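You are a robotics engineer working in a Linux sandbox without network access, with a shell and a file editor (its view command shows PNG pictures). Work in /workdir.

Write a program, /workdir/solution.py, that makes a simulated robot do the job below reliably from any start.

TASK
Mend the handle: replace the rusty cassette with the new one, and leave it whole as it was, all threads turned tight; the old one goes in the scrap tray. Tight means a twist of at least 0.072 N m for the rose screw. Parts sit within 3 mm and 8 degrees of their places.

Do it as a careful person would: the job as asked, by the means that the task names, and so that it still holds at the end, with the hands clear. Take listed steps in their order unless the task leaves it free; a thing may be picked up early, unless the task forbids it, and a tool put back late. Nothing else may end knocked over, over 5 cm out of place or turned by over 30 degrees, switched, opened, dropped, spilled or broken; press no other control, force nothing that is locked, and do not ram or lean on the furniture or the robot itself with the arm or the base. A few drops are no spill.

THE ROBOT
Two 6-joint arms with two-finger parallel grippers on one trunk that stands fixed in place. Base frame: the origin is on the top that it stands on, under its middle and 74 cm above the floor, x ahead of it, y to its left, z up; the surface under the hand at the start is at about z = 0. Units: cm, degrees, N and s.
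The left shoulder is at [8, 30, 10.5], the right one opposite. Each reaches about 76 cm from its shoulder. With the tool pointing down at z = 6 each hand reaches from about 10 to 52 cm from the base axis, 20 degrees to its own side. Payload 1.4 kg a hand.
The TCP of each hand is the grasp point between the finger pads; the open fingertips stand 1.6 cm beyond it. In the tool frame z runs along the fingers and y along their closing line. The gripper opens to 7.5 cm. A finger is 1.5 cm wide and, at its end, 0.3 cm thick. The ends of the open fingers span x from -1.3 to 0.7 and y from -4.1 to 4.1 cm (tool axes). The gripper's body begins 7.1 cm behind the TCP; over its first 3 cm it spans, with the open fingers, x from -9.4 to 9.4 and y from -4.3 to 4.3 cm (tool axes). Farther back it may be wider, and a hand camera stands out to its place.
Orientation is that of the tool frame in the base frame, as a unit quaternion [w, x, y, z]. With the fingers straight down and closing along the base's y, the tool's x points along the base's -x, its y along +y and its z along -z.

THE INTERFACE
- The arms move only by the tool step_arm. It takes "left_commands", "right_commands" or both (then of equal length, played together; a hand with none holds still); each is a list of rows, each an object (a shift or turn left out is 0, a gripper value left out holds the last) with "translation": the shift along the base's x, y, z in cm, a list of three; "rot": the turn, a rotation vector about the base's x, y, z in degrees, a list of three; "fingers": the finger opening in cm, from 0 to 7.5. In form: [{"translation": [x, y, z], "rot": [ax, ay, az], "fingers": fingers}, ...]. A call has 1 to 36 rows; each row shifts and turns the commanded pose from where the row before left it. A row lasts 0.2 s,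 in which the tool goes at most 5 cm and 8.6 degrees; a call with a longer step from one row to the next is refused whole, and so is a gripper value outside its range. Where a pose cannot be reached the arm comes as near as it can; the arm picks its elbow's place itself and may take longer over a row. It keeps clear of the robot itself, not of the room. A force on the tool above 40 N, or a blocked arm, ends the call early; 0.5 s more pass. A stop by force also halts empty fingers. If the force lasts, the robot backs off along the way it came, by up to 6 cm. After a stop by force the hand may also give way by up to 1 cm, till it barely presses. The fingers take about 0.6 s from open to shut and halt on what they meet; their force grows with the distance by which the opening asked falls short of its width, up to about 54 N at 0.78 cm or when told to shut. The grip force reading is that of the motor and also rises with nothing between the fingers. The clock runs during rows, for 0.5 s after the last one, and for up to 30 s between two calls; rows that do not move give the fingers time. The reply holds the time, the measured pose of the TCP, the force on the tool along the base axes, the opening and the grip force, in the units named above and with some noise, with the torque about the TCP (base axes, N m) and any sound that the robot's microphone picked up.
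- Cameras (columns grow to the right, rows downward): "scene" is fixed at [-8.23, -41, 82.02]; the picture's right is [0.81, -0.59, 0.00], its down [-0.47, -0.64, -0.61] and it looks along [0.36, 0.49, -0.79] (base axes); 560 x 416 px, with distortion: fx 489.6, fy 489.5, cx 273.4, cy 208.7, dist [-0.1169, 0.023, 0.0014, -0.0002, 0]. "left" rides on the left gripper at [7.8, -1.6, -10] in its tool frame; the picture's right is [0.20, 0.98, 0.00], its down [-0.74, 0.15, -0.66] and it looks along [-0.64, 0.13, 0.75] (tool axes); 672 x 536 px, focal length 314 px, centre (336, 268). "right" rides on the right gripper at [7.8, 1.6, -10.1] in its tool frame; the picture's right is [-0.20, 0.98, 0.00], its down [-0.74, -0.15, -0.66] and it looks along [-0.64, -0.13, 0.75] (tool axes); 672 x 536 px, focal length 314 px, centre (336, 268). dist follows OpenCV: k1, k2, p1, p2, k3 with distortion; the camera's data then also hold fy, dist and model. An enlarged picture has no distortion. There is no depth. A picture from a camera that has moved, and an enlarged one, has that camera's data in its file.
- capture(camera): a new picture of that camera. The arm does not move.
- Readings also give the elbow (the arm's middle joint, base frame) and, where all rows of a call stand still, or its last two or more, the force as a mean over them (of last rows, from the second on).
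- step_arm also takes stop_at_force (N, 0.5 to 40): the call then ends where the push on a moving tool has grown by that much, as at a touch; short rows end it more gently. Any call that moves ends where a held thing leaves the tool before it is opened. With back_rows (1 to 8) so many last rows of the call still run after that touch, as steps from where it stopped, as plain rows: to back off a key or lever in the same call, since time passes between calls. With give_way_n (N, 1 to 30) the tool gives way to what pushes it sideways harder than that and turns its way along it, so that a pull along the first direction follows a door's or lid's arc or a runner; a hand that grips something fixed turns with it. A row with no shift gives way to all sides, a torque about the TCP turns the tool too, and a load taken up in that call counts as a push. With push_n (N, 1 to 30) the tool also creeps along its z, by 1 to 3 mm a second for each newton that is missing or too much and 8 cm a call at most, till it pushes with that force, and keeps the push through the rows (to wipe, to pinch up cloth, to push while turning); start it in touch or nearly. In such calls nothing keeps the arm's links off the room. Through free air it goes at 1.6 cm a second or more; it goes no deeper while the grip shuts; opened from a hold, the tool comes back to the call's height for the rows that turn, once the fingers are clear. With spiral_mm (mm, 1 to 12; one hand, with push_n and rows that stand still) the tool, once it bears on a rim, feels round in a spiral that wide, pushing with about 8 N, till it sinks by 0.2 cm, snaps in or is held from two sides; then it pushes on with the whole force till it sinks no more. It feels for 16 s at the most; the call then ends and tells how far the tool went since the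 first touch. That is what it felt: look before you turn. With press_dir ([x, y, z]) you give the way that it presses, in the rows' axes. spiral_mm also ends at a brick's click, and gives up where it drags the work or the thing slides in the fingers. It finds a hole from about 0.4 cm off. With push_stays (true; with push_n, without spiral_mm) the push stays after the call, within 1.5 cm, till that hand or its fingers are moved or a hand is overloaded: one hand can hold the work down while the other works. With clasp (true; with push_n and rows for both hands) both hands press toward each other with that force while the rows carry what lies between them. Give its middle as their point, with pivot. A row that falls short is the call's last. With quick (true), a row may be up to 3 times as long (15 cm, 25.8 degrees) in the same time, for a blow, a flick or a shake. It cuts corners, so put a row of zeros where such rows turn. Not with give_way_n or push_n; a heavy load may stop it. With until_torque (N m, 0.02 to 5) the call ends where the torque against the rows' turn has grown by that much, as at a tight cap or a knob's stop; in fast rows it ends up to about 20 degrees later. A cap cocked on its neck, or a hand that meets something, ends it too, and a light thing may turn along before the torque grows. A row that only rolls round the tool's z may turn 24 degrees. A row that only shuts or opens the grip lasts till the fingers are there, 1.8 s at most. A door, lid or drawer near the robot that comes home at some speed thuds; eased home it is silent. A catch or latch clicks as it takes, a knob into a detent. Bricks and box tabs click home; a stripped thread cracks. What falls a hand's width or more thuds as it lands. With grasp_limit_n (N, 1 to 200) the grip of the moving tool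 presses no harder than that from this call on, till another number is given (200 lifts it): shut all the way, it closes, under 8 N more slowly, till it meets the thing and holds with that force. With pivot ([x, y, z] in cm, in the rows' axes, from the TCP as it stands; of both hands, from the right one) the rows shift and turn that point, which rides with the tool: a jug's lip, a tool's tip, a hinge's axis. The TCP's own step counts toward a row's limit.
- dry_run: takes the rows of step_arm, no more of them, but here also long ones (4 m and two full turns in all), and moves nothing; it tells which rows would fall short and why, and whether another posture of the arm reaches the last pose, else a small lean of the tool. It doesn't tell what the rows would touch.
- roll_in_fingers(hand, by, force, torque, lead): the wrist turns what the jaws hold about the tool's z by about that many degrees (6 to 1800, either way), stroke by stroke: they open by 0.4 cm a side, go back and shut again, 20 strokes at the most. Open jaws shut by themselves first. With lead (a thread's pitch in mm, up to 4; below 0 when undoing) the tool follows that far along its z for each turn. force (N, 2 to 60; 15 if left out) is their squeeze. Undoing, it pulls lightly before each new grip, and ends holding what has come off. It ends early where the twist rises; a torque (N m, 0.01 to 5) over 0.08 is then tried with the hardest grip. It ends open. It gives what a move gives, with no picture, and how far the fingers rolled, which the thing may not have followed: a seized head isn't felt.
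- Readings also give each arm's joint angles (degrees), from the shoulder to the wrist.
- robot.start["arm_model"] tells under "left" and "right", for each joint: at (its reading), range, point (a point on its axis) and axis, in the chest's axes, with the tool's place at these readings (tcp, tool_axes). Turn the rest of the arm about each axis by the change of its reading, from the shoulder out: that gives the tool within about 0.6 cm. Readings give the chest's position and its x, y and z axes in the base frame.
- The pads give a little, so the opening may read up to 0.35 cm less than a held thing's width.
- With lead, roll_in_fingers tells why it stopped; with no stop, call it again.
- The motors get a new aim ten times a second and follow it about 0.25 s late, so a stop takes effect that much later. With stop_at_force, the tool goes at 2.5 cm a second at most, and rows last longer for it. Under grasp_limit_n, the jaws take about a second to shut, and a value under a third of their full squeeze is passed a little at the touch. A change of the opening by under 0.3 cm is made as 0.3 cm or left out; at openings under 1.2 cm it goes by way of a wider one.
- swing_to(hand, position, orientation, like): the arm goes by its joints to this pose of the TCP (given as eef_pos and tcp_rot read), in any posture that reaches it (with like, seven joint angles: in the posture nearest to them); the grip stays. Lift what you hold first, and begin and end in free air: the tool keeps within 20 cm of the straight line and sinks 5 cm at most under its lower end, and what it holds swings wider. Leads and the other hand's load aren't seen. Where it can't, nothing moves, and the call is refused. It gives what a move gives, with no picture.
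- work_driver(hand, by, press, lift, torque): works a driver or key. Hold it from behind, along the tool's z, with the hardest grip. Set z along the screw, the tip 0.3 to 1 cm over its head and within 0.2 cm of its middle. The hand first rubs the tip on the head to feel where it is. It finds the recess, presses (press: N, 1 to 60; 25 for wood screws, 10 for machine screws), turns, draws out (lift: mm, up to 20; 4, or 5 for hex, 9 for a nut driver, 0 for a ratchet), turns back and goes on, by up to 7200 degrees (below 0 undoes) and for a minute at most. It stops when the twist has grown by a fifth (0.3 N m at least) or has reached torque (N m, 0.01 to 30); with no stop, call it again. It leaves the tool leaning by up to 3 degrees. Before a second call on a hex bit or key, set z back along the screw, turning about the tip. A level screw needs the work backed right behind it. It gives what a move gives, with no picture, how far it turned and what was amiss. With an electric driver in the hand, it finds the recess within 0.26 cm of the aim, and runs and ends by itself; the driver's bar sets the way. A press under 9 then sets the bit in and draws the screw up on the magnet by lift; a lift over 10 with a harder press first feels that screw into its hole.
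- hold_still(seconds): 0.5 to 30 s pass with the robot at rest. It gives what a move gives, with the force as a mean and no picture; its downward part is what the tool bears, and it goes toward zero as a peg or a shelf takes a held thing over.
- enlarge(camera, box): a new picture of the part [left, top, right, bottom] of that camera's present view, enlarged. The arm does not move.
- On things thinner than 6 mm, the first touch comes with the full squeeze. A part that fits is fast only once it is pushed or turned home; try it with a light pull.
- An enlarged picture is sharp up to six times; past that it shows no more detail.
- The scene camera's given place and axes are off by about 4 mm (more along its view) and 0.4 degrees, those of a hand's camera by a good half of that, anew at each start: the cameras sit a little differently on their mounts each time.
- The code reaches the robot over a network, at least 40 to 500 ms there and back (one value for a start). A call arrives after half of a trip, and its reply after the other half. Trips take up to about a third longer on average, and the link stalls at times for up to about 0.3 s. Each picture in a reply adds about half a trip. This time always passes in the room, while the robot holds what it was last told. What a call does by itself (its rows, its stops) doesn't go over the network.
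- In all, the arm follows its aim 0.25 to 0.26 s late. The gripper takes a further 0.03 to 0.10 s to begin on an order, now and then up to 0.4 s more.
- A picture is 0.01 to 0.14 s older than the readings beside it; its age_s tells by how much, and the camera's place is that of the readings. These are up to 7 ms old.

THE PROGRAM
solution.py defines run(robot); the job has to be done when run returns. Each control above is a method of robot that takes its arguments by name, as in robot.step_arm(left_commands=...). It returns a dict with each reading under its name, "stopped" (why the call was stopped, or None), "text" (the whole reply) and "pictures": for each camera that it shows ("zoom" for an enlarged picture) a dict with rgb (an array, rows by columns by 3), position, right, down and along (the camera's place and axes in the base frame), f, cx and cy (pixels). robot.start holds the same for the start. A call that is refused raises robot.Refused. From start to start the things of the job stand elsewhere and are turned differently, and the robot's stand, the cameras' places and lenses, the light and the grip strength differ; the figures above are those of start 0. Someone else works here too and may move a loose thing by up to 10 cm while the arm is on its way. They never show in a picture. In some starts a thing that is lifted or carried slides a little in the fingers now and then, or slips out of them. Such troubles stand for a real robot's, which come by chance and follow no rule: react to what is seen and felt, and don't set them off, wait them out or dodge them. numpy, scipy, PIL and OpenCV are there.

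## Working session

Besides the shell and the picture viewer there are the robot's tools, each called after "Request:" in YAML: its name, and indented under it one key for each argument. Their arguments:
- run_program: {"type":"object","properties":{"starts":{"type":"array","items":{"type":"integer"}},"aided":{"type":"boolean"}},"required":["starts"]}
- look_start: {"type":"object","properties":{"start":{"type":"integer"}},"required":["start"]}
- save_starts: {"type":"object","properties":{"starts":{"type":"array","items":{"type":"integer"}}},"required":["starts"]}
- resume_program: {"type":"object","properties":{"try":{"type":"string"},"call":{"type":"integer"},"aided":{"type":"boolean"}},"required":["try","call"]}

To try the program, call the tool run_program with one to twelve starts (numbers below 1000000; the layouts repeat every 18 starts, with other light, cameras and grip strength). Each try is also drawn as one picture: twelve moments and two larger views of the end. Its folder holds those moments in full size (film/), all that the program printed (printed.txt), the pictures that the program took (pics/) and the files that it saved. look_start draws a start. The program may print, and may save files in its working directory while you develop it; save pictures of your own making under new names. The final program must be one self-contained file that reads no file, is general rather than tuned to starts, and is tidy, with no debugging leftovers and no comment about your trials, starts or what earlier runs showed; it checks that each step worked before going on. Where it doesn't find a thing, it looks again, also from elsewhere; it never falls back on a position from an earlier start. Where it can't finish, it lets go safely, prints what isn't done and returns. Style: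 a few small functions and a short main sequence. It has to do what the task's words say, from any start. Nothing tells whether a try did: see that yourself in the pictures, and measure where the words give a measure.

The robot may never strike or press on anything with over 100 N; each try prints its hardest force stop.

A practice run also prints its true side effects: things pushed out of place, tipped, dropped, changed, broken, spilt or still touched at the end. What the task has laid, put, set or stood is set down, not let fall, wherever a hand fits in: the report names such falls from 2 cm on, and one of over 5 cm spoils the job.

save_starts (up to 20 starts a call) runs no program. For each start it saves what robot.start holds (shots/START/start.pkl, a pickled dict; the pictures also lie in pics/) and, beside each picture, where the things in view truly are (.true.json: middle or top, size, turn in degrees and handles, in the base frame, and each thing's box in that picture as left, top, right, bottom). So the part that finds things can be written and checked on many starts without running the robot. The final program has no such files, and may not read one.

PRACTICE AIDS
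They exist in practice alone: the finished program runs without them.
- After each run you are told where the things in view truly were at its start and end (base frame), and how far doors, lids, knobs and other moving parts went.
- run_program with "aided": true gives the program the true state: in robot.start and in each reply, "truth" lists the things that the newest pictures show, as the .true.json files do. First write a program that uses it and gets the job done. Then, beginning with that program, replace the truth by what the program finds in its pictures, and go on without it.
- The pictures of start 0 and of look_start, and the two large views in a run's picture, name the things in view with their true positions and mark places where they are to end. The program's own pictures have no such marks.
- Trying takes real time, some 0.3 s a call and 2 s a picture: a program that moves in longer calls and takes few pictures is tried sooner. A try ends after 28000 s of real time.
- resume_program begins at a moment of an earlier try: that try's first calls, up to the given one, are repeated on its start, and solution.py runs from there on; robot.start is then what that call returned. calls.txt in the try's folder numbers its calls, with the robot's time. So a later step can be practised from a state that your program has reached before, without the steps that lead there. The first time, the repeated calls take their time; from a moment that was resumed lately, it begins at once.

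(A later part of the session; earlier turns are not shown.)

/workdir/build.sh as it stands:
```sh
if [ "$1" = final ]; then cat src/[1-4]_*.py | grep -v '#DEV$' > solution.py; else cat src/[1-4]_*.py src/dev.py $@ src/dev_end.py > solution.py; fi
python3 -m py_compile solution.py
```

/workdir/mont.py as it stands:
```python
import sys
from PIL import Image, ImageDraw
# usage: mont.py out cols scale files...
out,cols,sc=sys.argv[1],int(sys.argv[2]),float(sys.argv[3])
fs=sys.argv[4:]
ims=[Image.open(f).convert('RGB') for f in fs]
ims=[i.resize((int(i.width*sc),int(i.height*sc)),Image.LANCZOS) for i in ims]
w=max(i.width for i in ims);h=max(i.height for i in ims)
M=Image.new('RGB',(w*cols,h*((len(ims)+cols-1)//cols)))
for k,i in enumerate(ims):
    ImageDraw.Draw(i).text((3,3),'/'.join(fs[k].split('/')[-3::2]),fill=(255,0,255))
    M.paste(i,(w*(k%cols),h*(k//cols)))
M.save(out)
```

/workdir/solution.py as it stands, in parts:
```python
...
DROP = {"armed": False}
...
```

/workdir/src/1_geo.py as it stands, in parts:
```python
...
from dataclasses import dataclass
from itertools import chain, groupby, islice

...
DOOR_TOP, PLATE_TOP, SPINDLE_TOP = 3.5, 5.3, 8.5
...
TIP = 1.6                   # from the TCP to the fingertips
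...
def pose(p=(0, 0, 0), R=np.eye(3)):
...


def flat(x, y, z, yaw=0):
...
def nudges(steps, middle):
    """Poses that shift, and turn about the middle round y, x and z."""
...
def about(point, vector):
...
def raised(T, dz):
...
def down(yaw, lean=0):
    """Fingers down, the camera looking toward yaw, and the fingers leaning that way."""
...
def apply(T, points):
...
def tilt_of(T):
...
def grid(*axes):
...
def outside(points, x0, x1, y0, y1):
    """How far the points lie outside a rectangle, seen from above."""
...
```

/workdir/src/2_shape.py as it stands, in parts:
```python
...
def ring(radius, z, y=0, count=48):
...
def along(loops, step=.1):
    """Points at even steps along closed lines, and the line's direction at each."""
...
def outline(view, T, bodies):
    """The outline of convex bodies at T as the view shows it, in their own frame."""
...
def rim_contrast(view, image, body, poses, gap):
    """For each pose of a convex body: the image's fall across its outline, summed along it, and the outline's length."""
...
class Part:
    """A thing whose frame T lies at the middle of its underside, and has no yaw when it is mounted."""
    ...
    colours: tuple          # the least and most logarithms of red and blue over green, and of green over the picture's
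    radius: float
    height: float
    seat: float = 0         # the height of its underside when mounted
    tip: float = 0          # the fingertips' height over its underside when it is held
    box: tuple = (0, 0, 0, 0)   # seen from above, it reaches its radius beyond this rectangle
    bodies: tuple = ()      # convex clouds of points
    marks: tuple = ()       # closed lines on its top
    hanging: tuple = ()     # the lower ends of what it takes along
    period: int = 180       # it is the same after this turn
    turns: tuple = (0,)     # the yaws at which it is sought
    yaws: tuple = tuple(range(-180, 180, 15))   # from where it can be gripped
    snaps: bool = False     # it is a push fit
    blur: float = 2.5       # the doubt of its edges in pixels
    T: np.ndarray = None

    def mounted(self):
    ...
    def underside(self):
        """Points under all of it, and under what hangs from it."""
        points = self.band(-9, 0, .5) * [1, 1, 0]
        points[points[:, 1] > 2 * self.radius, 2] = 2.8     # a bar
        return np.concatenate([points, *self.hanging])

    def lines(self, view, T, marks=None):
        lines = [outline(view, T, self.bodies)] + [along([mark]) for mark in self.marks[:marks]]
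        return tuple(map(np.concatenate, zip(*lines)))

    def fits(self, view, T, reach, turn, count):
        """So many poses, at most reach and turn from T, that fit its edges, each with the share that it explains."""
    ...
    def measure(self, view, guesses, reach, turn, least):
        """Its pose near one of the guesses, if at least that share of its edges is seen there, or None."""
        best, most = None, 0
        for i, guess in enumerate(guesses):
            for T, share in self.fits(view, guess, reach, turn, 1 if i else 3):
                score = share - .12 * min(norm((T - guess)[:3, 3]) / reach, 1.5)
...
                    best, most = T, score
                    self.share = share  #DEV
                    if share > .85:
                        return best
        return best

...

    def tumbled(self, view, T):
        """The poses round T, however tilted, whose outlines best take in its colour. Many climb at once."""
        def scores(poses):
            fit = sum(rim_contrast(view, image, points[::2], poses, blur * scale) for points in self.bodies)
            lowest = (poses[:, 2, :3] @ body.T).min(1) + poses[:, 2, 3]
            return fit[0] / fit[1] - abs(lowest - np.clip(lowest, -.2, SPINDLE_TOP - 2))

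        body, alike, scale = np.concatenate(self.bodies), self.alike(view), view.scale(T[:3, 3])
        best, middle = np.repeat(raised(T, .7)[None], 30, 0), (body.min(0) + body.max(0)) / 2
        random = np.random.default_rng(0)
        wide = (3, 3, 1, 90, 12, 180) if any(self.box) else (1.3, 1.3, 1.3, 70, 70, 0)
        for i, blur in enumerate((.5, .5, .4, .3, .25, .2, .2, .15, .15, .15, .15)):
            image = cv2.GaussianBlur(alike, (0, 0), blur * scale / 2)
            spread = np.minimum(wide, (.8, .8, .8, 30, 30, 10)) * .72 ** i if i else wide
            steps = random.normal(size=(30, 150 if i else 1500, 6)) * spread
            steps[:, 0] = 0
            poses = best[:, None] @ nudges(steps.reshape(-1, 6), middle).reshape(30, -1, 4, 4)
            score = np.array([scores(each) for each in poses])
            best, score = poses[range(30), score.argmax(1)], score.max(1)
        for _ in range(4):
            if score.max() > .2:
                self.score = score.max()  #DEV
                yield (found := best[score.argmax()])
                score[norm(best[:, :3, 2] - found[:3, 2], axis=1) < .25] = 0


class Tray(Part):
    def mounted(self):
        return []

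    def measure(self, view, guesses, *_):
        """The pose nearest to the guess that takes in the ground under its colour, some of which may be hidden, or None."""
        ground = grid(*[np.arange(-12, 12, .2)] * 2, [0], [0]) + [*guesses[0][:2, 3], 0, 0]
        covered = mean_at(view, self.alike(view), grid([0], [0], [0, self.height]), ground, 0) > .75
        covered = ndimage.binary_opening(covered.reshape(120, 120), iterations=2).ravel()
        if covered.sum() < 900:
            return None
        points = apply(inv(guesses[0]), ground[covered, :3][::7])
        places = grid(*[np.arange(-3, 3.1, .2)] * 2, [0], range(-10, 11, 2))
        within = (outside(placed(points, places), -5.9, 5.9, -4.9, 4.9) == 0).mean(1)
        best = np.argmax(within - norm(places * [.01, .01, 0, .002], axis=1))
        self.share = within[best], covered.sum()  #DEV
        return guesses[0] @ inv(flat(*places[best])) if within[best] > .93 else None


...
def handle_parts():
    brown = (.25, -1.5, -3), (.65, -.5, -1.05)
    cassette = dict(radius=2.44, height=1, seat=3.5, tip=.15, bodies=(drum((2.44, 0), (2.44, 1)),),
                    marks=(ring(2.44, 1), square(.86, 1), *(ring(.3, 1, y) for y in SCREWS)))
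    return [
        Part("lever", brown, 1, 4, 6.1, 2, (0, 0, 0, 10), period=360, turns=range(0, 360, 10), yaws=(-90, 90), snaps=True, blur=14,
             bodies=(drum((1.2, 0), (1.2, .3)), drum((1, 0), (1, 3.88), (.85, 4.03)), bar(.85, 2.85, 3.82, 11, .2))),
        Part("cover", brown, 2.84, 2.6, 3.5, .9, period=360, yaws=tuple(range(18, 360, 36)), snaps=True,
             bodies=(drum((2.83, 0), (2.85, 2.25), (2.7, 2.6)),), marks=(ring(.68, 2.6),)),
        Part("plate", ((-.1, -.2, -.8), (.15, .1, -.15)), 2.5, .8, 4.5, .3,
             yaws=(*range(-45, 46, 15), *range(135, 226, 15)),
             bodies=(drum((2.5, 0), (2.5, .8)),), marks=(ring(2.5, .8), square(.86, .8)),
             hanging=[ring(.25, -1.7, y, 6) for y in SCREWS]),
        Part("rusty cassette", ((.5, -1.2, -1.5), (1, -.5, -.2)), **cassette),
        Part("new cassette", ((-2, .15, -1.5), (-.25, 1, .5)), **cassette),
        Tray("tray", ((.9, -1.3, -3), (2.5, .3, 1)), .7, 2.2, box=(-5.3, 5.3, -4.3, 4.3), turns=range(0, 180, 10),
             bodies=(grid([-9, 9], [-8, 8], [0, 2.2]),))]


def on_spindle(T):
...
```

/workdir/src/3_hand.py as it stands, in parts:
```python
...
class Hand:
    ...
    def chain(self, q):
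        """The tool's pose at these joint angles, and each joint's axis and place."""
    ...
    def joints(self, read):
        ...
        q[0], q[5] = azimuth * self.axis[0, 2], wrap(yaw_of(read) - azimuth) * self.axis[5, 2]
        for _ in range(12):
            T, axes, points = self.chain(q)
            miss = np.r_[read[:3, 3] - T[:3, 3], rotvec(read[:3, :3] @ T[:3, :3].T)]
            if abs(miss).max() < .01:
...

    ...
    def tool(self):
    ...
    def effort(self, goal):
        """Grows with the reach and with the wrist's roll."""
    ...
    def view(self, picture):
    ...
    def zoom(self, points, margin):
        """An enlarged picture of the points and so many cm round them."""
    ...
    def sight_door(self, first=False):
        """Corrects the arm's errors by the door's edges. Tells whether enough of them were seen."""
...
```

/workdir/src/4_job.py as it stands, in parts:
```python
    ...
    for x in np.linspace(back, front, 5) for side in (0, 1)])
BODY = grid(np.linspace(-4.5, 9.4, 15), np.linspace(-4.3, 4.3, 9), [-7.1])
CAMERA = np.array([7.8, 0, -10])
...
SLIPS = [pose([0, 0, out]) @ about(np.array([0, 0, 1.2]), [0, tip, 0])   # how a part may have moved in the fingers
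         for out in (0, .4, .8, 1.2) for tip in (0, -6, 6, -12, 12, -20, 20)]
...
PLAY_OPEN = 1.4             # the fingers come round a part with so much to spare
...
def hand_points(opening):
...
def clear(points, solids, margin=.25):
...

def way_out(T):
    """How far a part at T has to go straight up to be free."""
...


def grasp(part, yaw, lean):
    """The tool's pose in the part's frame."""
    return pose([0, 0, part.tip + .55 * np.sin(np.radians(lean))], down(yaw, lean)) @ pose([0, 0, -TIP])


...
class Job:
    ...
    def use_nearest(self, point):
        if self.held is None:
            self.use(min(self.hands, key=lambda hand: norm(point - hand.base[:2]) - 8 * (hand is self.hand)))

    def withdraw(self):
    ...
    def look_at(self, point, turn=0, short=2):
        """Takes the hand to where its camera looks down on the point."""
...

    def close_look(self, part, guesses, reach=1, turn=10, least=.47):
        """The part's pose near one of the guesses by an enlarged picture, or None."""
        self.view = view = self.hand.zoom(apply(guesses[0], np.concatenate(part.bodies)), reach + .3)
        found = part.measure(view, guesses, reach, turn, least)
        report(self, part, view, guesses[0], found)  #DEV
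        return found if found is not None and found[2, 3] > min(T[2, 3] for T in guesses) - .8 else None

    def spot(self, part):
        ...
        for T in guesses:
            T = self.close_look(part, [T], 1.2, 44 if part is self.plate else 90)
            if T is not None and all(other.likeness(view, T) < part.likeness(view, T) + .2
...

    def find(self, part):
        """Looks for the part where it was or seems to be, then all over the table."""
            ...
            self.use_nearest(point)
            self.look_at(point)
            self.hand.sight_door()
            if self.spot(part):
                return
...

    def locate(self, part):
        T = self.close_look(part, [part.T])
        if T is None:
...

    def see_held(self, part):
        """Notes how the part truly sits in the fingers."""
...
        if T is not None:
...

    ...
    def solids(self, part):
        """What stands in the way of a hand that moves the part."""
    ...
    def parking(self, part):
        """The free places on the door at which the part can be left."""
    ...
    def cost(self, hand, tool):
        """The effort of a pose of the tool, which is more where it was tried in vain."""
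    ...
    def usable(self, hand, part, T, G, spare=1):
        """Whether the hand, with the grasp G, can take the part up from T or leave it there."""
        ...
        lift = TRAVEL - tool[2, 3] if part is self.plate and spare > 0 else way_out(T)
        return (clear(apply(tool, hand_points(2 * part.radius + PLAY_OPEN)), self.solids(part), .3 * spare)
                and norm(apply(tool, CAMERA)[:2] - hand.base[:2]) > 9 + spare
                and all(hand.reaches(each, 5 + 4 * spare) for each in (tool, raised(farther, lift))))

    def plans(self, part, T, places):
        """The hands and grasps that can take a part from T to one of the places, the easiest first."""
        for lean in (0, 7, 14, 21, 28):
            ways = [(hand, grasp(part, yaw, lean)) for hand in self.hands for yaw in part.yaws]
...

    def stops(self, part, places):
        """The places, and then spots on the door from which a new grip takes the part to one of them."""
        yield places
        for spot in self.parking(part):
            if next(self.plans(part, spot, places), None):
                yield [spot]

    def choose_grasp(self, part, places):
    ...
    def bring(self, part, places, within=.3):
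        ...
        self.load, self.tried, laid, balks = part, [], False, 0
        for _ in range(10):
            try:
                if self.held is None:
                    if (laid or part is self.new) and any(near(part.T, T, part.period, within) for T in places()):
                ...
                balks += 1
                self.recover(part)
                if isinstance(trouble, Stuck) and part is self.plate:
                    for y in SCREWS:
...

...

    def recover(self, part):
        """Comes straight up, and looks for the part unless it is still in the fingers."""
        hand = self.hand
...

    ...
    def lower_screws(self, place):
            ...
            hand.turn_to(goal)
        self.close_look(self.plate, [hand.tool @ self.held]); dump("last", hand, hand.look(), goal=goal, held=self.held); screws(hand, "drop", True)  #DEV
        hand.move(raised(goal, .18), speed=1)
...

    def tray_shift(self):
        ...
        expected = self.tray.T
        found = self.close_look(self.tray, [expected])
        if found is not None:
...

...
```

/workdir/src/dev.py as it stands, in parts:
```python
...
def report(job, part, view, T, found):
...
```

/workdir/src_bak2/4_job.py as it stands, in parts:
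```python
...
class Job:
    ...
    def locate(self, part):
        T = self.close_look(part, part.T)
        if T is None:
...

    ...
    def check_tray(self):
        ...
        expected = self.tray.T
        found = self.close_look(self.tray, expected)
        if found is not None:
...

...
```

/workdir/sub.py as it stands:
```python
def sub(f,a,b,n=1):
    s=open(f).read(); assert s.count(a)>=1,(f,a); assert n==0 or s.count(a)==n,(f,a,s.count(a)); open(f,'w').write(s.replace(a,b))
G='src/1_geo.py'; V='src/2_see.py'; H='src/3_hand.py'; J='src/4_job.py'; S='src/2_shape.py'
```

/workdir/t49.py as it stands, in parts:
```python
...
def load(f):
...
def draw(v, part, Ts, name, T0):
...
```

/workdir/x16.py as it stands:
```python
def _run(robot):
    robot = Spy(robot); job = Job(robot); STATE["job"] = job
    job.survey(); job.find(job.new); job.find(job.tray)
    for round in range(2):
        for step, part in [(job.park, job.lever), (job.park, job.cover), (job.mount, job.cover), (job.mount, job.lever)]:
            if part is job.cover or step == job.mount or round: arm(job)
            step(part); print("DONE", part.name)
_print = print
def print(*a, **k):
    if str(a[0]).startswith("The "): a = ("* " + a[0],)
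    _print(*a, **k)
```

View /workdir/tmp/m.png

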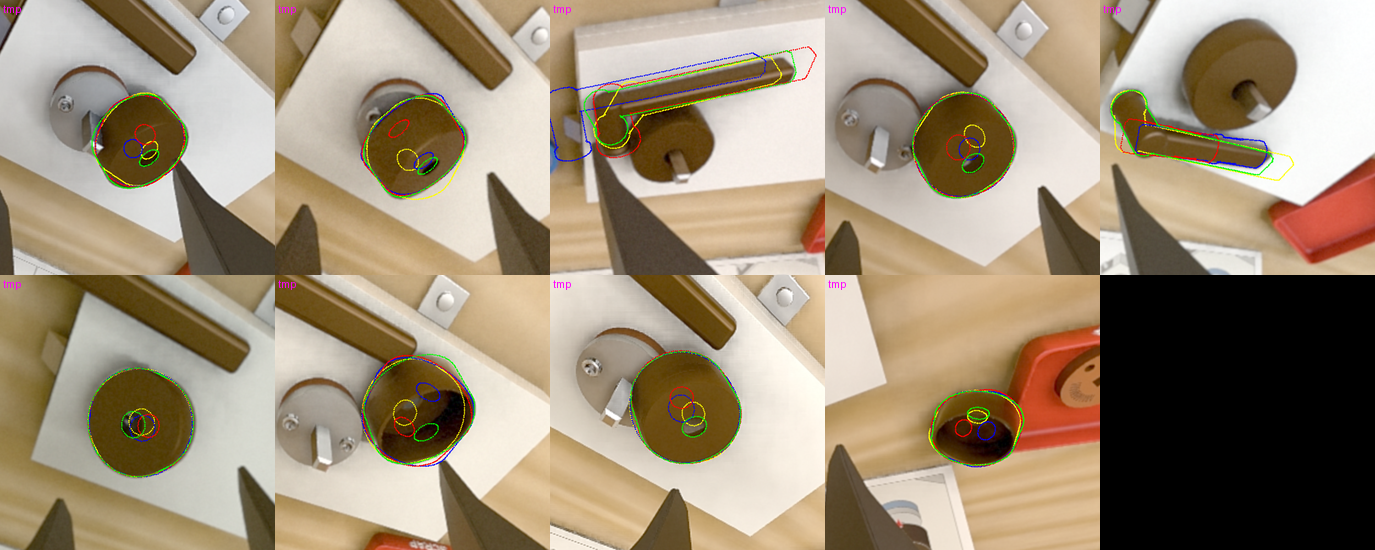

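```bash
cd /workdir && python3 - <<'E'
from sub import *
s=open(S).read()
a=s.index('    def tumbled(self, view, T):'); b=s.index('class Tray(Part):')
s=s[:a]+'''    def tumbled(self, view, T):
        """Tilted poses round T whose outlines take in its colour, the best first. Thirty guesses climb at once."""
        def scores(poses):
            fall, length = sum(rim_contrast(view, image, points[::2], poses, gap * scale) for points in self.bodies)
            lowest = (poses[:, 2, :3] @ body.T).min(1) + poses[:, 2, 3]
            return fall / length - abs(lowest - np.clip(lowest, -.2, SPINDLE_TOP - 2)) - (poses[:, 2, 2] < -.15)

        body, alike, scale = np.concatenate(self.bodies), self.alike(view), view.scale(T[:3, 3])
        best, middle = np.repeat(raised(T, .7)[None], 30, 0), (body.min(0) + body.max(0)) / 2
        random, wide = np.random.default_rng(0), (3, 3, 1, 50, 12, 180) if any(self.box) else (1.3, 1.3, 1.3, 40, 40, 0)
        for i, gap in enumerate(np.maximum(.55 * .82 ** np.arange(11), .15)):
            image = cv2.GaussianBlur(alike, (0, 0), gap * scale / 2)
            steps = random.normal(size=(30, 150 if i else 1500, 6))
            steps *= np.minimum(wide, (.8, .8, .8, 30, 30, 10)) * .72 ** i if i else wide
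            steps[:, 0] = 0
            poses = np.array([each @ nudges(some, middle) for each, some in zip(best, steps)])
            score = np.array([scores(each) for each in poses])
            best, score = poses[range(30), score.argmax(1)], score.max(1)
        for _ in range(3):
            if score.max() > .42:
                self.score = score.max()  #DEV
                yield (found := best[score.argmax()])
                score[norm(best[:, :3, 2] - found[:3, 2], axis=1) < .2] = 0


'''+s[b:]
open(S,'w').write(s)
sub(S,'if share > least and score > most + self.blur / 50:','if share > least and score > most + self.blur / 50 and (T - guess)[2, 3] > -.8:')
sub(S,'''    def measure(self, view, guesses, *_):
        """The pose nearest to the guess that takes in the ground under its colour, some of which may be hidden, or None."""
        ground = grid(*[np.arange(-12, 12, .2)] * 2, [0], [0]) + [*guesses[0][:2, 3], 0, 0]''','''    def measure(self, view, guesses, *_):
        """The pose nearest to the guess that takes in the ground under its colour, some of which may be hidden, or None."""
        guess = next(guesses)
        ground = grid(*[np.arange(-12, 12, .2)] * 2, [0], [0]) + [*guess[:2, 3], 0, 0]''')
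sub(S,'apply(inv(guesses[0]), ground','apply(inv(guess), ground')
sub(S,'return guesses[0] @ inv(flat','return guess @ inv(flat')
sub(S,'''        return np.concatenate([points, *self.hanging])''','''        return np.concatenate([points, *self.bodies, *self.hanging])''')
sub(S,'"""Points under all of it, and under what hangs from it."""','"""Points under and round it, and under what hangs from it."""')
sub(J,'''    def close_look(self, part, guesses, reach=1, turn=10, least=.47):
        """The part's pose near one of the guesses by an enlarged picture, or None."""
        self.view = view = self.hand.zoom(apply(guesses[0], np.concatenate(part.bodies)), reach + .3)
        found = part.measure(view, guesses, reach, turn, least)
        report(self, part, view, guesses[0], found)  #DEV
        return found if found is not None and found[2, 3] > min(T[2, 3] for T in guesses) - .8 else None
''','''    def close_look(self, part, T, others=(), reach=1, turn=10, least=.47):
        """The part's pose near T, or near one of the other guesses, by an enlarged picture; or None."""
        self.view = view = self.hand.zoom(apply(T, np.concatenate(part.bodies)), reach + .3)
        found = part.measure(view, chain([T], others), reach, turn, least)
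        report(self, part, view, T, found)  #DEV
        return found
''')
sub(J,'T = self.close_look(part, [T], 1.2, 44 if part is self.plate else 90)','T = self.close_look(part, T, part.tumbled(view, T) if known else (), 1.2, 44 if part is self.plate else 90)')
sub(J,'T = self.close_look(part, [part.T])','T = self.close_look(part, part.T)')
sub(J,'''        T = self.close_look(part, [self.hand.tool @ slip @ self.held for slip in SLIPS], .25, least=.57)''','''        first, *others = (self.hand.tool @ slip @ self.held for slip in SLIPS)
        T = self.close_look(part, first, others, .25, least=.57)''')
sub(J,'self.close_look(self.plate, [hand.tool @ self.held]); dump','self.close_look(self.plate, hand.tool @ self.held); dump')
sub(J,'self.close_look(self.tray, [expected])','self.close_look(self.tray, expected)')
sub(J,'np.linspace(-4.5, 9.4, 15)','np.linspace(-9.4, 9.4, 20)')
sub(J,'part.tip + .55 * np.sin(np.radians(lean))]','part.tip + .55 * np.sin(np.radians(abs(lean)))]')
sub(J,'for lean in (0, 7, 14, 21, 28):','for lean in (0, 7, 14, 21, 28, *(-14, -28, 45, -45) * (tilt_of(T) > 10)):')
sub(J,'''        return (clear(apply(tool, hand_points(2 * part.radius + PLAY_OPEN)), self.solids(part), .3 * spare)
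''','''        return (abs(tool[2, 1]) < .33 and (tilt_of(G) > 145 or not on_spindle(T))
                and clear(apply(tool, hand_points(2 * part.radius + PLAY_OPEN)), self.solids(part), .3 * spare)
''')
E
sed -i 's/(tilt_of(T) > 10)/int(tilt_of(T) > 10)/; s/\* int(tilt/* int(tilt/' src/4_job.py; grep -n "for lean in" src/4_job.py; sh build.sh drop.py x16.py
```

```text
250:        for lean in (0, 7, 14, 21, 28, *(-14, -28, 45, -45) * int(tilt_of(T) > 10)):
```

Request:
run_program:
  starts: [0,1,3,4,5,7]
  aided: true

```text
start 0: the program ran to its end; ended at 394 s after 261 calls; force stops 0; side effects: none; picture: runs/117_start0/film.png
truly, at the start (base frame, cm): rose cover middle [23.0, -12.5, 4.8], turned -90.0 degrees; door lever middle [23.0, -7.6, 8.1], turned -90.0 degrees; handle scrap top [33.6, 15.8, 0.4], turned -76.0 degrees; scrap tray middle [33.6, 15.8, 1.1], turned -76.0 degrees; door handle leaflet middle [54.1, 4.1, 13.3], turned -96.0 degrees; cross screwdriver middle [12.7, 7.0, 1.5], turned -109.0 degrees
truly, at the end (base frame, cm): new cassette middle [25.3, -23.7, 0.5], turned 161.0 degrees; rose plate middle [23.0, -12.5, 4.9], turned -90.0 degrees; rose screw middle [23.0, -10.7, 4.2], turned -90.0 degrees; rose screw middle [23.0, -14.3, 4.2], turned -90.0 degrees; rose cover middle [19.0, -5.3, 4.8], turned 149.0 degrees; door lever middle [17.4, -15.7, 2.8], turned -90.0 degrees; rusty cassette middle [23.0, -12.5, 4.0], turned -90.0 degrees; handle scrap top [33.6, 15.8, 0.4], turned -76.0 degrees; cross screwdriver middle [12.7, 7.0, 1.5], turned -109.0 degrees; scrap tray middle [33.6, 15.8, 1.1], turned -76.0 degrees; door handle leaflet middle [54.1, 4.1, 13.3], turned -96.0 degrees
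RESULT failed the cover could not be moved 392.9

start 1: the program ran to its end; ended at 483 s after 342 calls; force stops 0; side effects: none; picture: runs/117_start1/film.png
truly, at the start (base frame, cm): new cassette middle [22.5, -20.5, 0.5], turned 69.0 degrees; rose cover middle [28.0, -2.5, 4.8], turned -90.0 degrees; door lever middle [28.0, 2.4, 8.1], turned -90.0 degrees; handle scrap top [38.5, 27.8, 0.4], turned -76.0 degrees; scrap tray middle [38.5, 27.8, 1.1], turned -76.0 degrees; cross screwdriver middle [19.6, 22.6, 1.5], turned -113.0 degrees; door handle leaflet middle [57.5, -4.6, 13.3], turned -97.0 degrees
truly, at the end (base frame, cm): new cassette middle [22.5, -20.5, 0.5], turned 69.0 degrees; rose cover middle [28.0, -2.5, 4.8], turned -51.0 degrees; door lever middle [15.5, -4.0, 2.0], turned -73.0 degrees; handle scrap top [38.5, 27.8, 0.4], turned -76.0 degrees; cross screwdriver middle [19.6, 22.6, 1.5], turned -113.0 degrees; scrap tray middle [38.5, 27.8, 1.1], turned -76.0 degrees; door handle leaflet middle [57.5, -4.6, 13.3], turned -97.0 degrees
RESULT failed the lever could not be moved 482.3

start 3: the program ran to its end; ended at 335 s after 232 calls; force stops 0; side effects: none; picture: runs/117_start3/film.png
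truly, at the start (base frame, cm): new cassette middle [31.5, -44.4, 0.5], turned -88.0 degrees; rose cover middle [23.0, -17.5, 4.8], turned -90.0 degrees; door lever middle [23.0, -12.6, 8.1], turned -90.0 degrees; scrap tray middle [31.2, 17.5, 1.1], turned -98.0 degrees; door handle leaflet middle [53.7, -8.4, 13.3], turned -101.0 degrees; cross screwdriver middle [11.0, 10.6, 1.5], turned -94.0 degrees
truly, at the end (base frame, cm): new cassette middle [31.5, -44.4, 0.5], turned -88.0 degrees; rose plate middle [23.0, -17.5, 4.9], turned -90.0 degrees; rose cover middle [23.0, -17.5, 4.8], turned -53.0 degrees; door lever middle [20.0, -15.9, 4.5], turned -103.0 degrees; rusty cassette middle [23.0, -17.5, 4.0], turned -90.0 degrees; handle scrap top [31.2, 17.5, 0.4], turned -98.0 degrees; scrap tray middle [31.2, 17.5, 1.1], turned -98.0 degrees; door handle leaflet middle [53.7, -8.4, 13.3], turned -101.0 degrees; cross screwdriver middle [11.0, 10.6, 1.5], turned -94.0 degrees
RESULT failed the lever could not be moved 334.1

start 4: the program ran to its end; ended at 427 s after 293 calls; force stops 0; side effects: none; picture: runs/117_start4/film.png
truly, at the start (base frame, cm): new cassette middle [13.8, -6.8, 0.5], turned -51.0 degrees; rose cover middle [28.0, -2.5, 4.8], turned -90.0 degrees; door lever middle [28.0, 2.4, 8.1], turned -90.0 degrees; handle scrap top [36.3, 20.9, 0.4], turned -111.0 degrees; scrap tray middle [36.3, 20.9, 1.1], turned -111.0 degrees; cross screwdriver middle [21.3, 31.2, 1.5], turned -109.0 degrees; door handle leaflet middle [57.9, 0.4, 13.3], turned -80.0 degrees
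truly, at the end (base frame, cm): new cassette middle [13.8, -6.8, 0.5], turned -51.0 degrees; rose plate middle [28.0, -2.5, 4.9], turned -90.0 degrees; rose screw middle [28.0, -0.7, 4.2], turned -90.0 degrees; rose screw middle [28.0, -4.3, 4.2], turned -90.0 degrees; rose cover middle [28.0, -2.5, 4.8], turned -93.0 degrees; door lever middle [31.8, 4.7, 5.5], turned -39.0 degrees; rusty cassette middle [28.0, -2.5, 4.0], turned -90.0 degrees; handle scrap top [36.3, 20.9, 0.4], turned -111.0 degrees; cross screwdriver middle [21.3, 31.2, 1.5], turned -109.0 degrees; door handle leaflet middle [57.9, 0.4, 13.3], turned -80.0 degrees; scrap tray middle [36.3, 20.9, 1.1], turned -111.0 degrees
RESULT failed the lever could not be moved 425.9

start 5: the program ran to its end; ended at 208 s after 178 calls; force stops 0; side effects: none; picture: runs/117_start5/film.png
truly, at the start (base frame, cm): new cassette middle [19.7, -23.1, 0.5], turned -162.0 degrees; rose cover middle [33.0, -7.5, 4.8], turned -90.0 degrees; door lever middle [33.0, -2.6, 8.1], turned -90.0 degrees; handle scrap top [46.1, 24.4, 0.4], turned -105.0 degrees; scrap tray middle [46.1, 24.4, 1.1], turned -105.0 degrees; door handle leaflet middle [65.0, -11.7, 13.3], turned -97.0 degrees
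truly, at the end (base frame, cm): new cassette middle [19.7, -23.1, 0.5], turned -162.0 degrees; rose plate middle [33.0, -7.5, 4.9], turned -90.0 degrees; rose screw middle [33.0, -5.7, 4.2], turned -90.0 degrees; rose screw middle [33.0, -9.3, 4.2], turned -90.0 degrees; rose cover middle [29.1, -0.7, 4.8], turned -103.0 degrees; door lever middle [27.4, -10.6, 2.8], turned -90.0 degrees; rusty cassette middle [33.0, -7.5, 4.0], turned -90.0 degrees; handle scrap top [46.1, 24.4, 0.4], turned -105.0 degrees; cross screwdriver middle [20.1, 12.4, 1.5], turned -58.0 degrees; scrap tray middle [46.1, 24.4, 1.1], turned -105.0 degrees; door handle leaflet middle [65.0, -11.7, 13.3], turned -97.0 degrees
RESULT failed the cover could not be moved 207.5

start 7: the program ran to its end; ended at 366 s after 249 calls; force stops 0; side effects: none; picture: runs/117_start7/film.png
truly, at the start (base frame, cm): new cassette middle [17.6, -20.1, 0.5], turned 5.0 degrees; rose cover middle [33.0, -7.5, 4.8], turned -90.0 degrees; door lever middle [33.0, -2.6, 8.1], turned -90.0 degrees; handle scrap top [45.1, 23.2, 0.4], turned -109.0 degrees; scrap tray middle [45.1, 23.2, 1.1], turned -109.0 degrees; cross screwdriver middle [18.9, 16.7, 1.5], turned -115.0 degrees; door handle leaflet middle [64.3, -7.8, 13.3], turned -86.0 degrees
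truly, at the end (base frame, cm): new cassette middle [17.6, -20.1, 0.5], turned 5.0 degrees; rose plate middle [33.0, -7.5, 4.9], turned -90.0 degrees; rose screw middle [33.0, -5.7, 4.2], turned -90.0 degrees; rose screw middle [33.0, -9.3, 4.2], turned -90.0 degrees; rose cover middle [29.1, -0.4, 4.8], turned -161.0 degrees; door lever middle [27.5, -10.7, 2.8], turned -90.0 degrees; rusty cassette middle [33.0, -7.5, 4.0], turned -90.0 degrees; handle scrap top [45.1, 23.2, 0.4], turned -109.0 degrees; cross screwdriver middle [18.9, 16.7, 1.5], turned -115.0 degrees; scrap tray middle [45.1, 23.2, 1.1], turned -109.0 degrees; door handle leaflet middle [64.3, -7.8, 13.3], turned -86.0 degrees
RESULT failed the cover could not be moved 365.3
```

```bash
cd /workdir; cp final_v1.py solution.py; cat > dl.sh <<'E'
for d in "$@"; do echo "-- $d"; grep -hE "^DROP|^DONE|^\* The|^PLAN" runs/$d/log.txt | grep -v purpose | sed -E "s/ call [0-9]+//; s/\('(cover|lever)', //; s/(lean -?[0-9]+) .*/\1/; s/\* The [a-z]+: /!/" | cut -c1-70 | tr '\n' '|'; echo; done
E
sh dl.sh 117_start{0,1,3,4,5,7} 2>/dev/null || bash dl.sh 117_start{0,1,3,4,5,7}
```

```text
-- 117_start0
PLAN lever right yaw 90 lean 0|DONE lever|PLAN cover right yaw 54 lean 0|DROP cover at [-2.1  4.5  7.1] []|PLAN cover right yaw 54 lean 0|DONE cover|PLAN cover right yaw 54 lean 0|DROP cover at [-3.2  6.3  6.9] [(-3.5, 6.5, 4.8), 180)]|PLAN cover right yaw 54 lean 0|!something is in the way down.|!something is in the way down.|PLAN cover right yaw 54 lean 0|!something is in the way down.|!something is in the way down.|PLAN cover right yaw 54 lean 0|!something is in the way down.|!something is in the way down.|
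-- 117_start1
PLAN lever right yaw 90 lean 0|DONE lever|PLAN cover right yaw 54 lean 0|DROP cover at [-2.1  4.2  8.4] [(-0.5, 1.5, 6.3), 40)]|PLAN cover left yaw -76 lean 0|DONE cover|PLAN cover right yaw 54 lean 0|DROP cover at [-2.6  4.8  6.7] [(-4.4, 7.4, 4.8), 0)]|PLAN cover right yaw 54 lean 0|DONE cover|PLAN lever right yaw 90 lean 0|DROP lever at [-4.8 -6.9  4.4] [(-6.1, -2.9, 2.8), 0)]|PLAN lever right yaw -269 lean 0|DONE lever|PLAN lever right yaw 90 lean 0|DROP lever at [-4.5 -6.7  4.4] [(-12.8, -1.2, 2.0), 179)]|!no hand can take it where it has to go.|PLAN lever right yaw -253 lean 0|!it is not where it was.|!no hand can take it where it has to go.|!no hand can take it where it has to go.|!no hand can take it where it has to go.|!no hand can take it where it has to go.|!no hand can take it where it has to go.|!no hand can take it where it has to go.|!no hand can take it where it has to go.|
-- 117_start3
PLAN lever right yaw 90 lean 0|DONE lever|PLAN cover right yaw 54 lean 0|DROP cover at [-0.6  1.7  9.4] [(0.2, -2.1, 7.8), 25)]|PLAN cover left yaw -58 lean 0|DONE cover|PLAN cover right yaw 54 lean 0|DROP cover at [0.6 3.5 9.2] [(1.2, 5.8, 4.8), 0)]|PLAN cover right yaw 30 lean 0|DONE cover|PLAN lever right yaw 90 lean 0|!the right hand was stopped on its way.|PLAN lever right yaw -270 lean 0|DROP lever at [-1.4 -2.4  9.5] [(-2.7, 0.2, 4.5), 91)]|!no hand can take it where it has to go.|!no hand can take it where it has to go.|!no hand can take it where it has to go.|!no hand can take it where it has to go.|!no hand can take it where it has to go.|!no hand can take it where it has to go.|!no hand can take it where it has to go.|!no hand can take it where it has to go.|
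-- 117_start4
PLAN lever right yaw 90 lean 0|DONE lever|PLAN cover right yaw 54 lean 0|DROP cover at [-3.6  6.6  5.1] [(-3.9, 4.8, 4.8), 0)]|PLAN cover left yaw -54 lean 0|DONE cover|PLAN cover right yaw 54 lean 0|DROP cover at [-2.1  4.8  8.3] [(-3.6, 5.6, 4.8), 0)]|PLAN cover right yaw 54 lean 0|DONE cover|PLAN lever right yaw -270 lean 0|DROP lever at [ 3.1 -3.5  7.1] [(3.9, -0.0, 4.4), 15)]|PLAN lever right yaw -260 lean 7|DONE lever|PLAN lever right yaw -270 lean 0|DROP lever at [ 2.5 -2.6  9.3] [(3.5, 6.8, 5.5), 179)]|!no hand can take it where it has to go.|!no hand can take it where it has to go.|!no hand can take it where it has to go.|!no hand can take it where it has to go.|!no hand can take it where it has to go.|!no hand can take it where it has to go.|!no hand can take it where it has to go.|!no hand can take it where it has to go.|!no hand can take it where it has to go.|
-- 117_start5
PLAN lever right yaw 90 lean 0|DONE lever|PLAN cover right yaw 54 lean 0|DROP cover at [-1.7  3.6  9.3] [(0.3, 0.6, 7.3), 17)]|PLAN cover right yaw 55 lean 0|!it is not where it was.|PLAN cover right yaw 55 lean 0|!it is not where it was.|PLAN cover right yaw 55 lean 0|!it is not where it was.|PLAN cover right yaw 55 lean 0|!it is not where it was.|PLAN cover right yaw 55 lean 0|!it is not where it was.|PLAN cover right yaw 55 lean 0|!it is not where it was.|PLAN cover right yaw 55 lean 0|!it is not where it was.|PLAN cover right yaw 55 lean 0|!it is not where it was.|PLAN cover right yaw 55 lean 0|
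-- 117_start7
PLAN lever right yaw 90 lean 0|DONE lever|PLAN cover right yaw 54 lean 0|DROP cover at [-4.   7.   6.9] [(-1.3, 6.7, 4.8), 0)]|PLAN cover right yaw 54 lean 0|DONE cover|PLAN cover right yaw 54 lean 0|DROP cover at [-0.  -0.   9.3] []|PLAN cover right yaw 54 lean 0|!something is in the way down.|!something is in the way down.|PLAN cover right yaw 54 lean 0|!something is in the way down.|!something is in the way down.|PLAN cover right yaw 54 lean 0|!something is in the way down.|!something is in the way down.|
```

```bash
cd /workdir
cat > t50.py <<'E'
import glob,re,os,collections,numpy as np
R=collections.defaultdict(list); N=collections.Counter()
for d in sorted(glob.glob('runs/*_start*')):
    if not 54 <= int(d[5:8]) <= 114 or not os.path.exists(d+'/log.txt'): continue
    L=open(d+'/log.txt').read().split('\n')
    if not any(l.startswith('=== STEP 1 ') for l in L): continue
    for i,l in enumerate(L):
        if l.startswith('   to ['):
            s=next((x for x in L[i+1:i+5] if x.startswith('   see') and 'tray' not in x),None)
            if not s: continue
            part=s.split()[1]; N[part]+=1
            m=re.search(r'-> \[([^\]]*)\] \[([^\]]*)\] ([\d.]+)',s)
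            if not m: R[part].append(d[13:]+':None'); continue
            p,r=np.array(m[1].split(),float),np.array(m[2].split(),float)
            if float(m[3])>.57 and (abs(p[2])>(.35 if part=='lever' else .25) or np.hypot(*r[:2])>5): R[part].append(f"{d[13:]}:{p[2]:.1f}/{np.hypot(*p[:2]):.1f}/{np.hypot(*r[:2]):.0f}")
for p in N: print(p,N[p],*R[p])
E
python3 t50.py
```

```text
lever 246 t208:-0.4/0.3/0 t214:-1.1/0.8/6 t224:-0.5/0.5/2 t232:-0.5/0.5/3 t270:0.0/0.1/5 t283:None t287:-0.4/0.3/6 t323:0.0/0.0/6 t325:-0.3/0.7/21 t328:-0.4/0.3/1 t333:0.0/0.3/6
cover 237 t233:None t280:-0.8/0.1/4 t283:None t322:None t330:None t330:None t330:None t330:None t330:None t330:None t330:None
plate 553 t228:0.2/0.1/6 t229:-0.4/0.1/7 t230:-0.4/0.2/2 t233:0.2/0.1/9 t237:-0.1/0.1/5 t246:-0.1/0.1/7 t246:-0.1/0.1/5 t248:-0.0/0.1/7 t255:-0.0/0.1/6 t255:-0.1/0.1/8 t255:-0.0/0.0/8 t258:None t261:None t270:-0.0/0.0/6 t271:None t286:None t288:None t289:None t292:None t293:None t297:None t327:-0.1/0.0/6
rusty 118 t242:None t280:None
new 122 t207:0.0/0.2/13 t243:-0.0/0.2/11 t261:0.0/0.2/11 t279:-0.1/0.2/13 t297:-0.1/0.2/14 t315:-0.1/0.2/12 t333:-0.1/0.1/12
```

```bash
cd /workdir && awk '/^DROP/{f=1} f' runs/117_start5/log.txt | grep -v "door " | cut -c1-150 | head -12; for s in 0 7; do grep -A8 "^DROP" runs/117_start$s/log.txt | tail -8 | grep "see" | cut -c1-130; done; grep -B4 "stopped on" runs/117_start3/log.txt | cut -c1-200
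```

```text
DROP cover at [-1.7  3.6  9.3] call 61 [('cover', (0.3, 0.6, 7.3), 17)]
* The cover: dropped on purpose.
   see cover [0.02 0.02 3.4 ] 0 -> [0.44 0.21 2.33] [ 16.5 -16.9   1.9] 0.55 | err [0.7 0.5 0.7] 14 
PLAN cover right yaw 55 lean 0 101.0 call 69
   see cover [0.46 0.23 5.73] 4 -> None 0.55 | err None [([32.8, -7.8, 7.3], -100.0, 17)]
* The cover: it is not where it was.
   see cover [0.46 0.23 5.73] 4 -> [-0.04 -0.06  0.06] [-1.2 -0.  -0.4] 0.69 | err [0.6 0.5 0.8] 14 
PLAN cover right yaw 55 lean 0 110.4 call 80
   see cover [0.42 0.17 5.79] 4 -> None 0.69 | err None [([32.8, -7.8, 7.3], -100.0, 17)]
* The cover: it is not where it was.
   see cover [0.42 0.17 5.79] 4 -> [ 0.01 -0.03  0.01] [-0.5 -0.  -0.2] 0.68 | err [0.6 0.4 0.8] 14 
PLAN cover right yaw 55 lean 0 119.9 call 91
   see cover [-3.85  7.01  3.74] 0 -> [-0.03 -0.03  0.03] [-1.1  0.1  0. ] 0.81 | err [-0.1 -0.1  0.3] 126 
   see cover [-3.88  6.98  3.77] 0 -> [-0.02  0.01 -0.01] [ 0.   0.4 -0. ] 0.8 | err [-0.1 -0.1  0.3] 126 
   see cover [-3.91  6.96  3.5 ] -0 -> None 0.9 | err None []
   see cover [0.  0.  3.5] 0 -> None 0.9 | err None []
   see cover [14.9 10.4  0. ] -0 -> None 0.9 | err None []
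   see cover [-1.9  25.45  0.  ] -0 -> None 0.9 | err None []
   see cover [-10.65  27.9    0.  ] -0 -> None 0.9 | err None []
DONE cover
=== STEP 7 bring after call 138 t 206.6
PLAN lever right yaw 90 lean 0 206.6 call 138
   stop: , approached as far as the arm can: row 10 (row 10: the arm would meet the robot's body; short by 0.8 cm and 0.0 degrees) [-5.63 -8.12  8.15]
* The lever: the right hand was stopped on its way.
```

```bash
cd /workdir && cp -r src src_bak14 && python3 - <<'E'
from sub import *
sub(S,'''    hanging: tuple = ()  ''','''    mouth: tuple = ()       # and on its underside, if that looks different
    hanging: tuple = ()  ''')
sub(S,'''        lines = [outline(view, T, self.bodies)] + [along([mark]) for mark in self.marks[:marks]]
''','''        shown = self.mouth if self.mouth and apply(inv(T), view.T[:3, 3])[2] < 0 else self.marks[:marks]
        lines = [outline(view, T, self.bodies)] + [along([mark]) for mark in shown]
''')
sub(S,'marks=(ring(.68, 2.6),)),','marks=(ring(.68, 2.6),), mouth=(ring(2.6, 0),)),')
sub(S,''' - (poses[:, 2, 2] < -.15)
''',''' - (poses[:, 2, 2] < 0) * is_round
''')
sub(S,'''        random, wide = np.random.default_rng(0), (3, 3, 1, 50, 12, 180) if any(self.box) else (1.3, 1.3, 1.3, 40, 40, 0)
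''','''        random, is_round = np.random.default_rng(0), not any(self.box)
        wide = (1.3, 1.3, 1.3, 40, 40, 0) if is_round else (3, 3, 1, 90, 12, 180)
''')
sub(S,'''                yield (found := best[score.argmax()])
                score[''','''                found = best[score.argmax()]
                yield from (found @ about(middle, [0, turn, 0]) for turn in (0, 180)[:1 + len(self.mouth)])
                score[''')
sub(S,'if share > .85:','if share > .87:')
sub(J,'''def grasp(part, yaw, lean):
    """The tool's pose in the part's frame."""
    return pose([0, 0, part.tip + .55 * np.sin(np.radians(abs(lean)))], down(yaw, lean)) @ pose([0, 0, -TIP])
''','''def grasps(part, T):
    """The tool's poses in the frame of a part at T, in groups by their lean: from above, then from its side or back."""
    for lean in (0, 7, 14, 21, 28) + (-14, -28, 45, -45) * int(tilt_of(T) > 10):
        tips = [0, 0, part.tip + .55 * np.sin(np.radians(abs(lean)))]
        yield [pose(tips, down(yaw, lean)) @ pose([0, 0, -TIP]) for yaw in part.yaws]
    for lean in (90, 70, 110, 135, 180) * int(tilt_of(T) > 45):
        yield [pose([0, 0, min(1.2, part.height / 2)], down(yaw, lean * way)) @ pose([0, 0, .4 - TIP])
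               for yaw in ((0, 180) if any(part.box) else part.yaws) for way in (1, -1)]


def rolled(part, places, roll):
    """The places on the door with the part rolled over by so much, either way and about any of its diameters."""
    body, turns = np.concatenate(part.bodies), [flat(0, 0, 0, -yaw) for yaw in ((0,) if any(part.box) else part.yaws)]
    for place, way, turn in product(places, (1, -1), turns):
        T = place @ about(np.array([0, 0, part.height - .7]), [0, way * roll, 0]) @ turn
        points = apply(T, body)
        yield raised(T, DOOR_TOP - points[outside(points, -7.5, 7.5, -6, 15) == 0, 2].min())
''')
sub(J,'''        for lean in (0, 7, 14, 21, 28, *(-14, -28, 45, -45) * int(tilt_of(T) > 10)):
            ways = [(hand, grasp(part, yaw, lean)) for hand in self.hands for yaw in part.yaws]
            for hand, G in sorted(ways, key=lambda way: self.cost(way[0], T @ way[1]) + min(
                    way[0].effort(place @ way[1]) for place in places)):
                if self.usable(hand, part, T, G) and any(self.usable(hand, part, place, G) for place in places):
                    yield hand, G
''','''        for group in grasps(part, T):
            ways = [(hand, G) for hand, G in product(self.hands, group) if workable(T @ G)]
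            for hand, G in sorted(ways, key=lambda way: self.cost(way[0], T @ way[1]) + min(
                    way[0].effort(place @ way[1]) for place in places)):
                if self.usable(hand, part, T, G) and any(self.usable(hand, part, place, G) for place in places):
                    yield hand, G
''')
sub(J,'''        return (abs(tool[2, 1]) < .33 and (tilt_of(G) > 145 or not on_spindle(T))
''','''        return (workable(tool) and (tilt_of(G) > 145 or not on_spindle(T))
''')
sub(J,'''def way_out(T):''','''def workable(tool):
    """Whether the fingers point down more or less, and close on the level."""
    return tool[2, 2] < -.6 and abs(tool[2, 1]) < .33


def way_out(T):''')
sub(J,'''        """The places, and then spots on the door from which a new grip takes the part to one of them."""
        yield places
        for spot in self.parking(part):
            if next(self.plans(part, spot, places), None):
                yield [spot]
''','''        """The places; then spots on the door from which a new grip takes the part to one of them, or nearer to upright."""
        yield places
        for spot in self.parking(part):
            if next(self.plans(part, spot, places), None):
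                yield [spot]
        for roll in (70, 90, 180) * int(tilt_of(part.T) > 45):
            yield list(rolled(part, self.parking(part), roll))
''')
sub(G,'from itertools import chain, groupby, islice','from itertools import chain, groupby, islice, product')
sub(J,'''    def find(self, part):''','''    def find(self, part, turn=0):''')
sub(J,'''            self.look_at(point)
            self.hand.sight_door()
            if self.spot''','''            self.look_at(point, turn)
            self.hand.sight_door()
            if self.spot''')
sub(J,'''    def recover(self, part):
        """Comes straight up, and looks for the part unless it is still in the fingers."""''','''    def recover(self, part, turn):
        """Comes straight up, and looks for the part with the hand so turned, unless it is still in the fingers."""''')
sub(J,'''        if self.held is None:
            self.find(part)
''','''        if self.held is None:
            self.find(part, turn)
''')
sub(J,'self.recover(part)\n','self.recover(part, (-40, 0, 40)[balks % 3])\n')
sub(J,'        for _ in range(10):\n            try:\n                if self.held is None:','        for _ in range(12):\n            try:\n                if self.held is None:')
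E
cat > t51.py <<'E'
# last cover/lever states of bench runs: what does the finder make of the last wide picture, and is there a plan?
from t49 import *
import itertools
parts = {p.name: p for p in handle_parts()}
n = 0
for arg in sys.argv[1:]:
    run, _, k = arg.partition(":")
    fs = sorted(glob.glob(f"runs/{run}/d*_*.pkl"), key=lambda f: int(re.search(r"/d(\d+)", f)[1]))
    i = [j for j, f in enumerate(fs) if "wide" in f][int(k or -1)]
    d, v = load(fs[i]); part = parts[d["part"]]
    tr = [(np.array(t["centre"]) - d["origin"], t["tilt"]) for t in d["truth"] or [] if part.name in t["name"] and "centre" in t]
    print(run, part.name, "truth", tr)
    body = np.concatenate(part.bodies); mid = (body.min(0) + body.max(0)) / 2; best = None
    for f in itertools.takewhile(lambda f: "locate" in f, fs[i + 1:i + 6]):
        z, zv = load(f); hyp = [z["T"]] + list(part.tumbled(v, z["T"]))
        sh = [max([s for _, s in part.fits(zv, T, 1.2, 90, 1)], default=0) for T in hyp]
        T = part.measure(zv, iter(hyp), 1.2, 90, .47)
        print("    ", z["T"][:3, 3], " ".join(f"{tilt_of(h):.0f}:{s:.2f}" for h, s in zip(hyp, sh)), "->", None if T is None else (apply(T, mid), round(tilt_of(T))))
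        if T is not None: draw(v, part, [T], f"tmp/tu{n}.png", T); n += 1; break
E
rm -f tmp/tu*.png; python3 t51.py 117_start{0,1,3,4,5,7} 116_start{2,4,6,7}:-12 114_start330:-1 114_start322:-12 2>&1 | cut -c1-170; python3 mont.py tmp/m.png 6 .45 $(ls tmp/tu*.png | sort -V)
```

```text
117_start0 cover truth [(array([-3.5,  6.5,  4.8]), 180)]
     [-3.8  7.   3.7] 3:0.81 19:0.35 161:0.44 29:0.40 151:0.35 35:0.49 145:0.39 -> (array([-3.8,  7. ,  5.1]), 3)
117_start1 lever truth [(array([-12.8,  -1.2,   2. ]), 179)]
     [-11.   -6.3   0.5] 26:0.49 25:0.51 26:0.34 -> (array([-12.7,  -1.3,   1.1]), 27)
117_start3 lever truth [(array([-2.7,  0.2,  4.5]), 91)]
     [-1.9 -3.5  4. ] 86:0.58 88:0.48 125:0.35 143:0.38 -> (array([-2.9,  1.7,  4.2]), 86)
117_start4 lever truth [(array([3.5, 6.8, 5.5]), 179)]
     [8.5 5.6 0.3] 23:0.71 25:0.67 34:0.53 60:0.46 -> (array([4.2, 8.3, 2. ]), 23)
117_start5 cover truth [(array([0.3, 0.6, 7.3]), 17)]
     [0.4 0.1 5.8] 22:0.66 22:0.54 158:0.47 45:0.45 135:0.48 34:0.43 146:0.44 -> (array([ 0.1, -0.2,  7. ]), 21)
117_start7 cover truth []
     [-3.9  7.   3.5] 0:0.09 70:0.02 110:0.02 -> None
     [0.  0.  3.5] 0:0.30 60:0.40 120:0.37 37:0.22 143:0.18 -> None
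     [-17.3   5.9   0. ] 0:0.50 11:0.45 169:0.53 40:0.42 140:0.36 27:0.40 153:0.33 -> (array([-17.3,   6. ,   1.3]), 1)
116_start2 lever truth [(array([-2.9, -1.4,  4.5]), 91)]
     [ 22.8 -32.9   0. ] 0:0.34 -> None
116_start4 lever truth [(array([4. , 0.3, 4.4]), 15)]
     [ 5.7 -8.2  0.8] 1:0.09 22:0.31 28:0.39 -> None
     [0.  0.  6.1] 0:0.15 78:0.18 -> None
     [-5.1 -3.1  3.5] 0:0.10 23:0.34 -> None
     [2.9 1.7 3.5] 0:0.08 -> None
     [-2.7 -1.5  3.5] 0:0.11 -> None
116_start6 cover truth [(array([-3.7,  4.8,  5.4]), 164)]
     [-0.  -0.   3.5] 1:0.13 -> None
     [0.  0.  3.5] 0:0.15 -> None
     [20.8 -5.3  0. ] 0:0.08 -> None
     [22.6 -4.3  0. ] 0:0.09 -> None
     [18.7 -6.   0. ] 0:0.10 -> None
116_start7 cover truth [(array([0.6, 3.5, 5.8]), 24)]
     [0.  0.  3.5] 0:0.25 -> None
     [-0.9  3.4  3.5] 0:0.31 13:0.44 167:0.39 -> None
     [-0.9  1.3  3.5] 0:0.24 81:0.22 99:0.18 11:0.44 169:0.32 -> None
     [26.8 -9.5  0. ] 0:0.10 -> None
114_start330 cover truth []
     [ 3.  11.8  3.3] 1:0.56 23:0.42 157:0.40 43:0.45 137:0.41 40:0.45 140:0.41 -> (array([ 2.7, 11.7,  4.6]), 3)
114_start322 cover truth []
     [1.1 8.  3.4] 0:0.07 -> None
     [13.1 41.6  0. ] 0:0.06 77:0.23 103:0.17 -> None
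     [17.3 43.   0. ] 0:0.08 -> None
     [11.  39.5  0. ] 0:0.16 77:0.21 103:0.16 -> None
```

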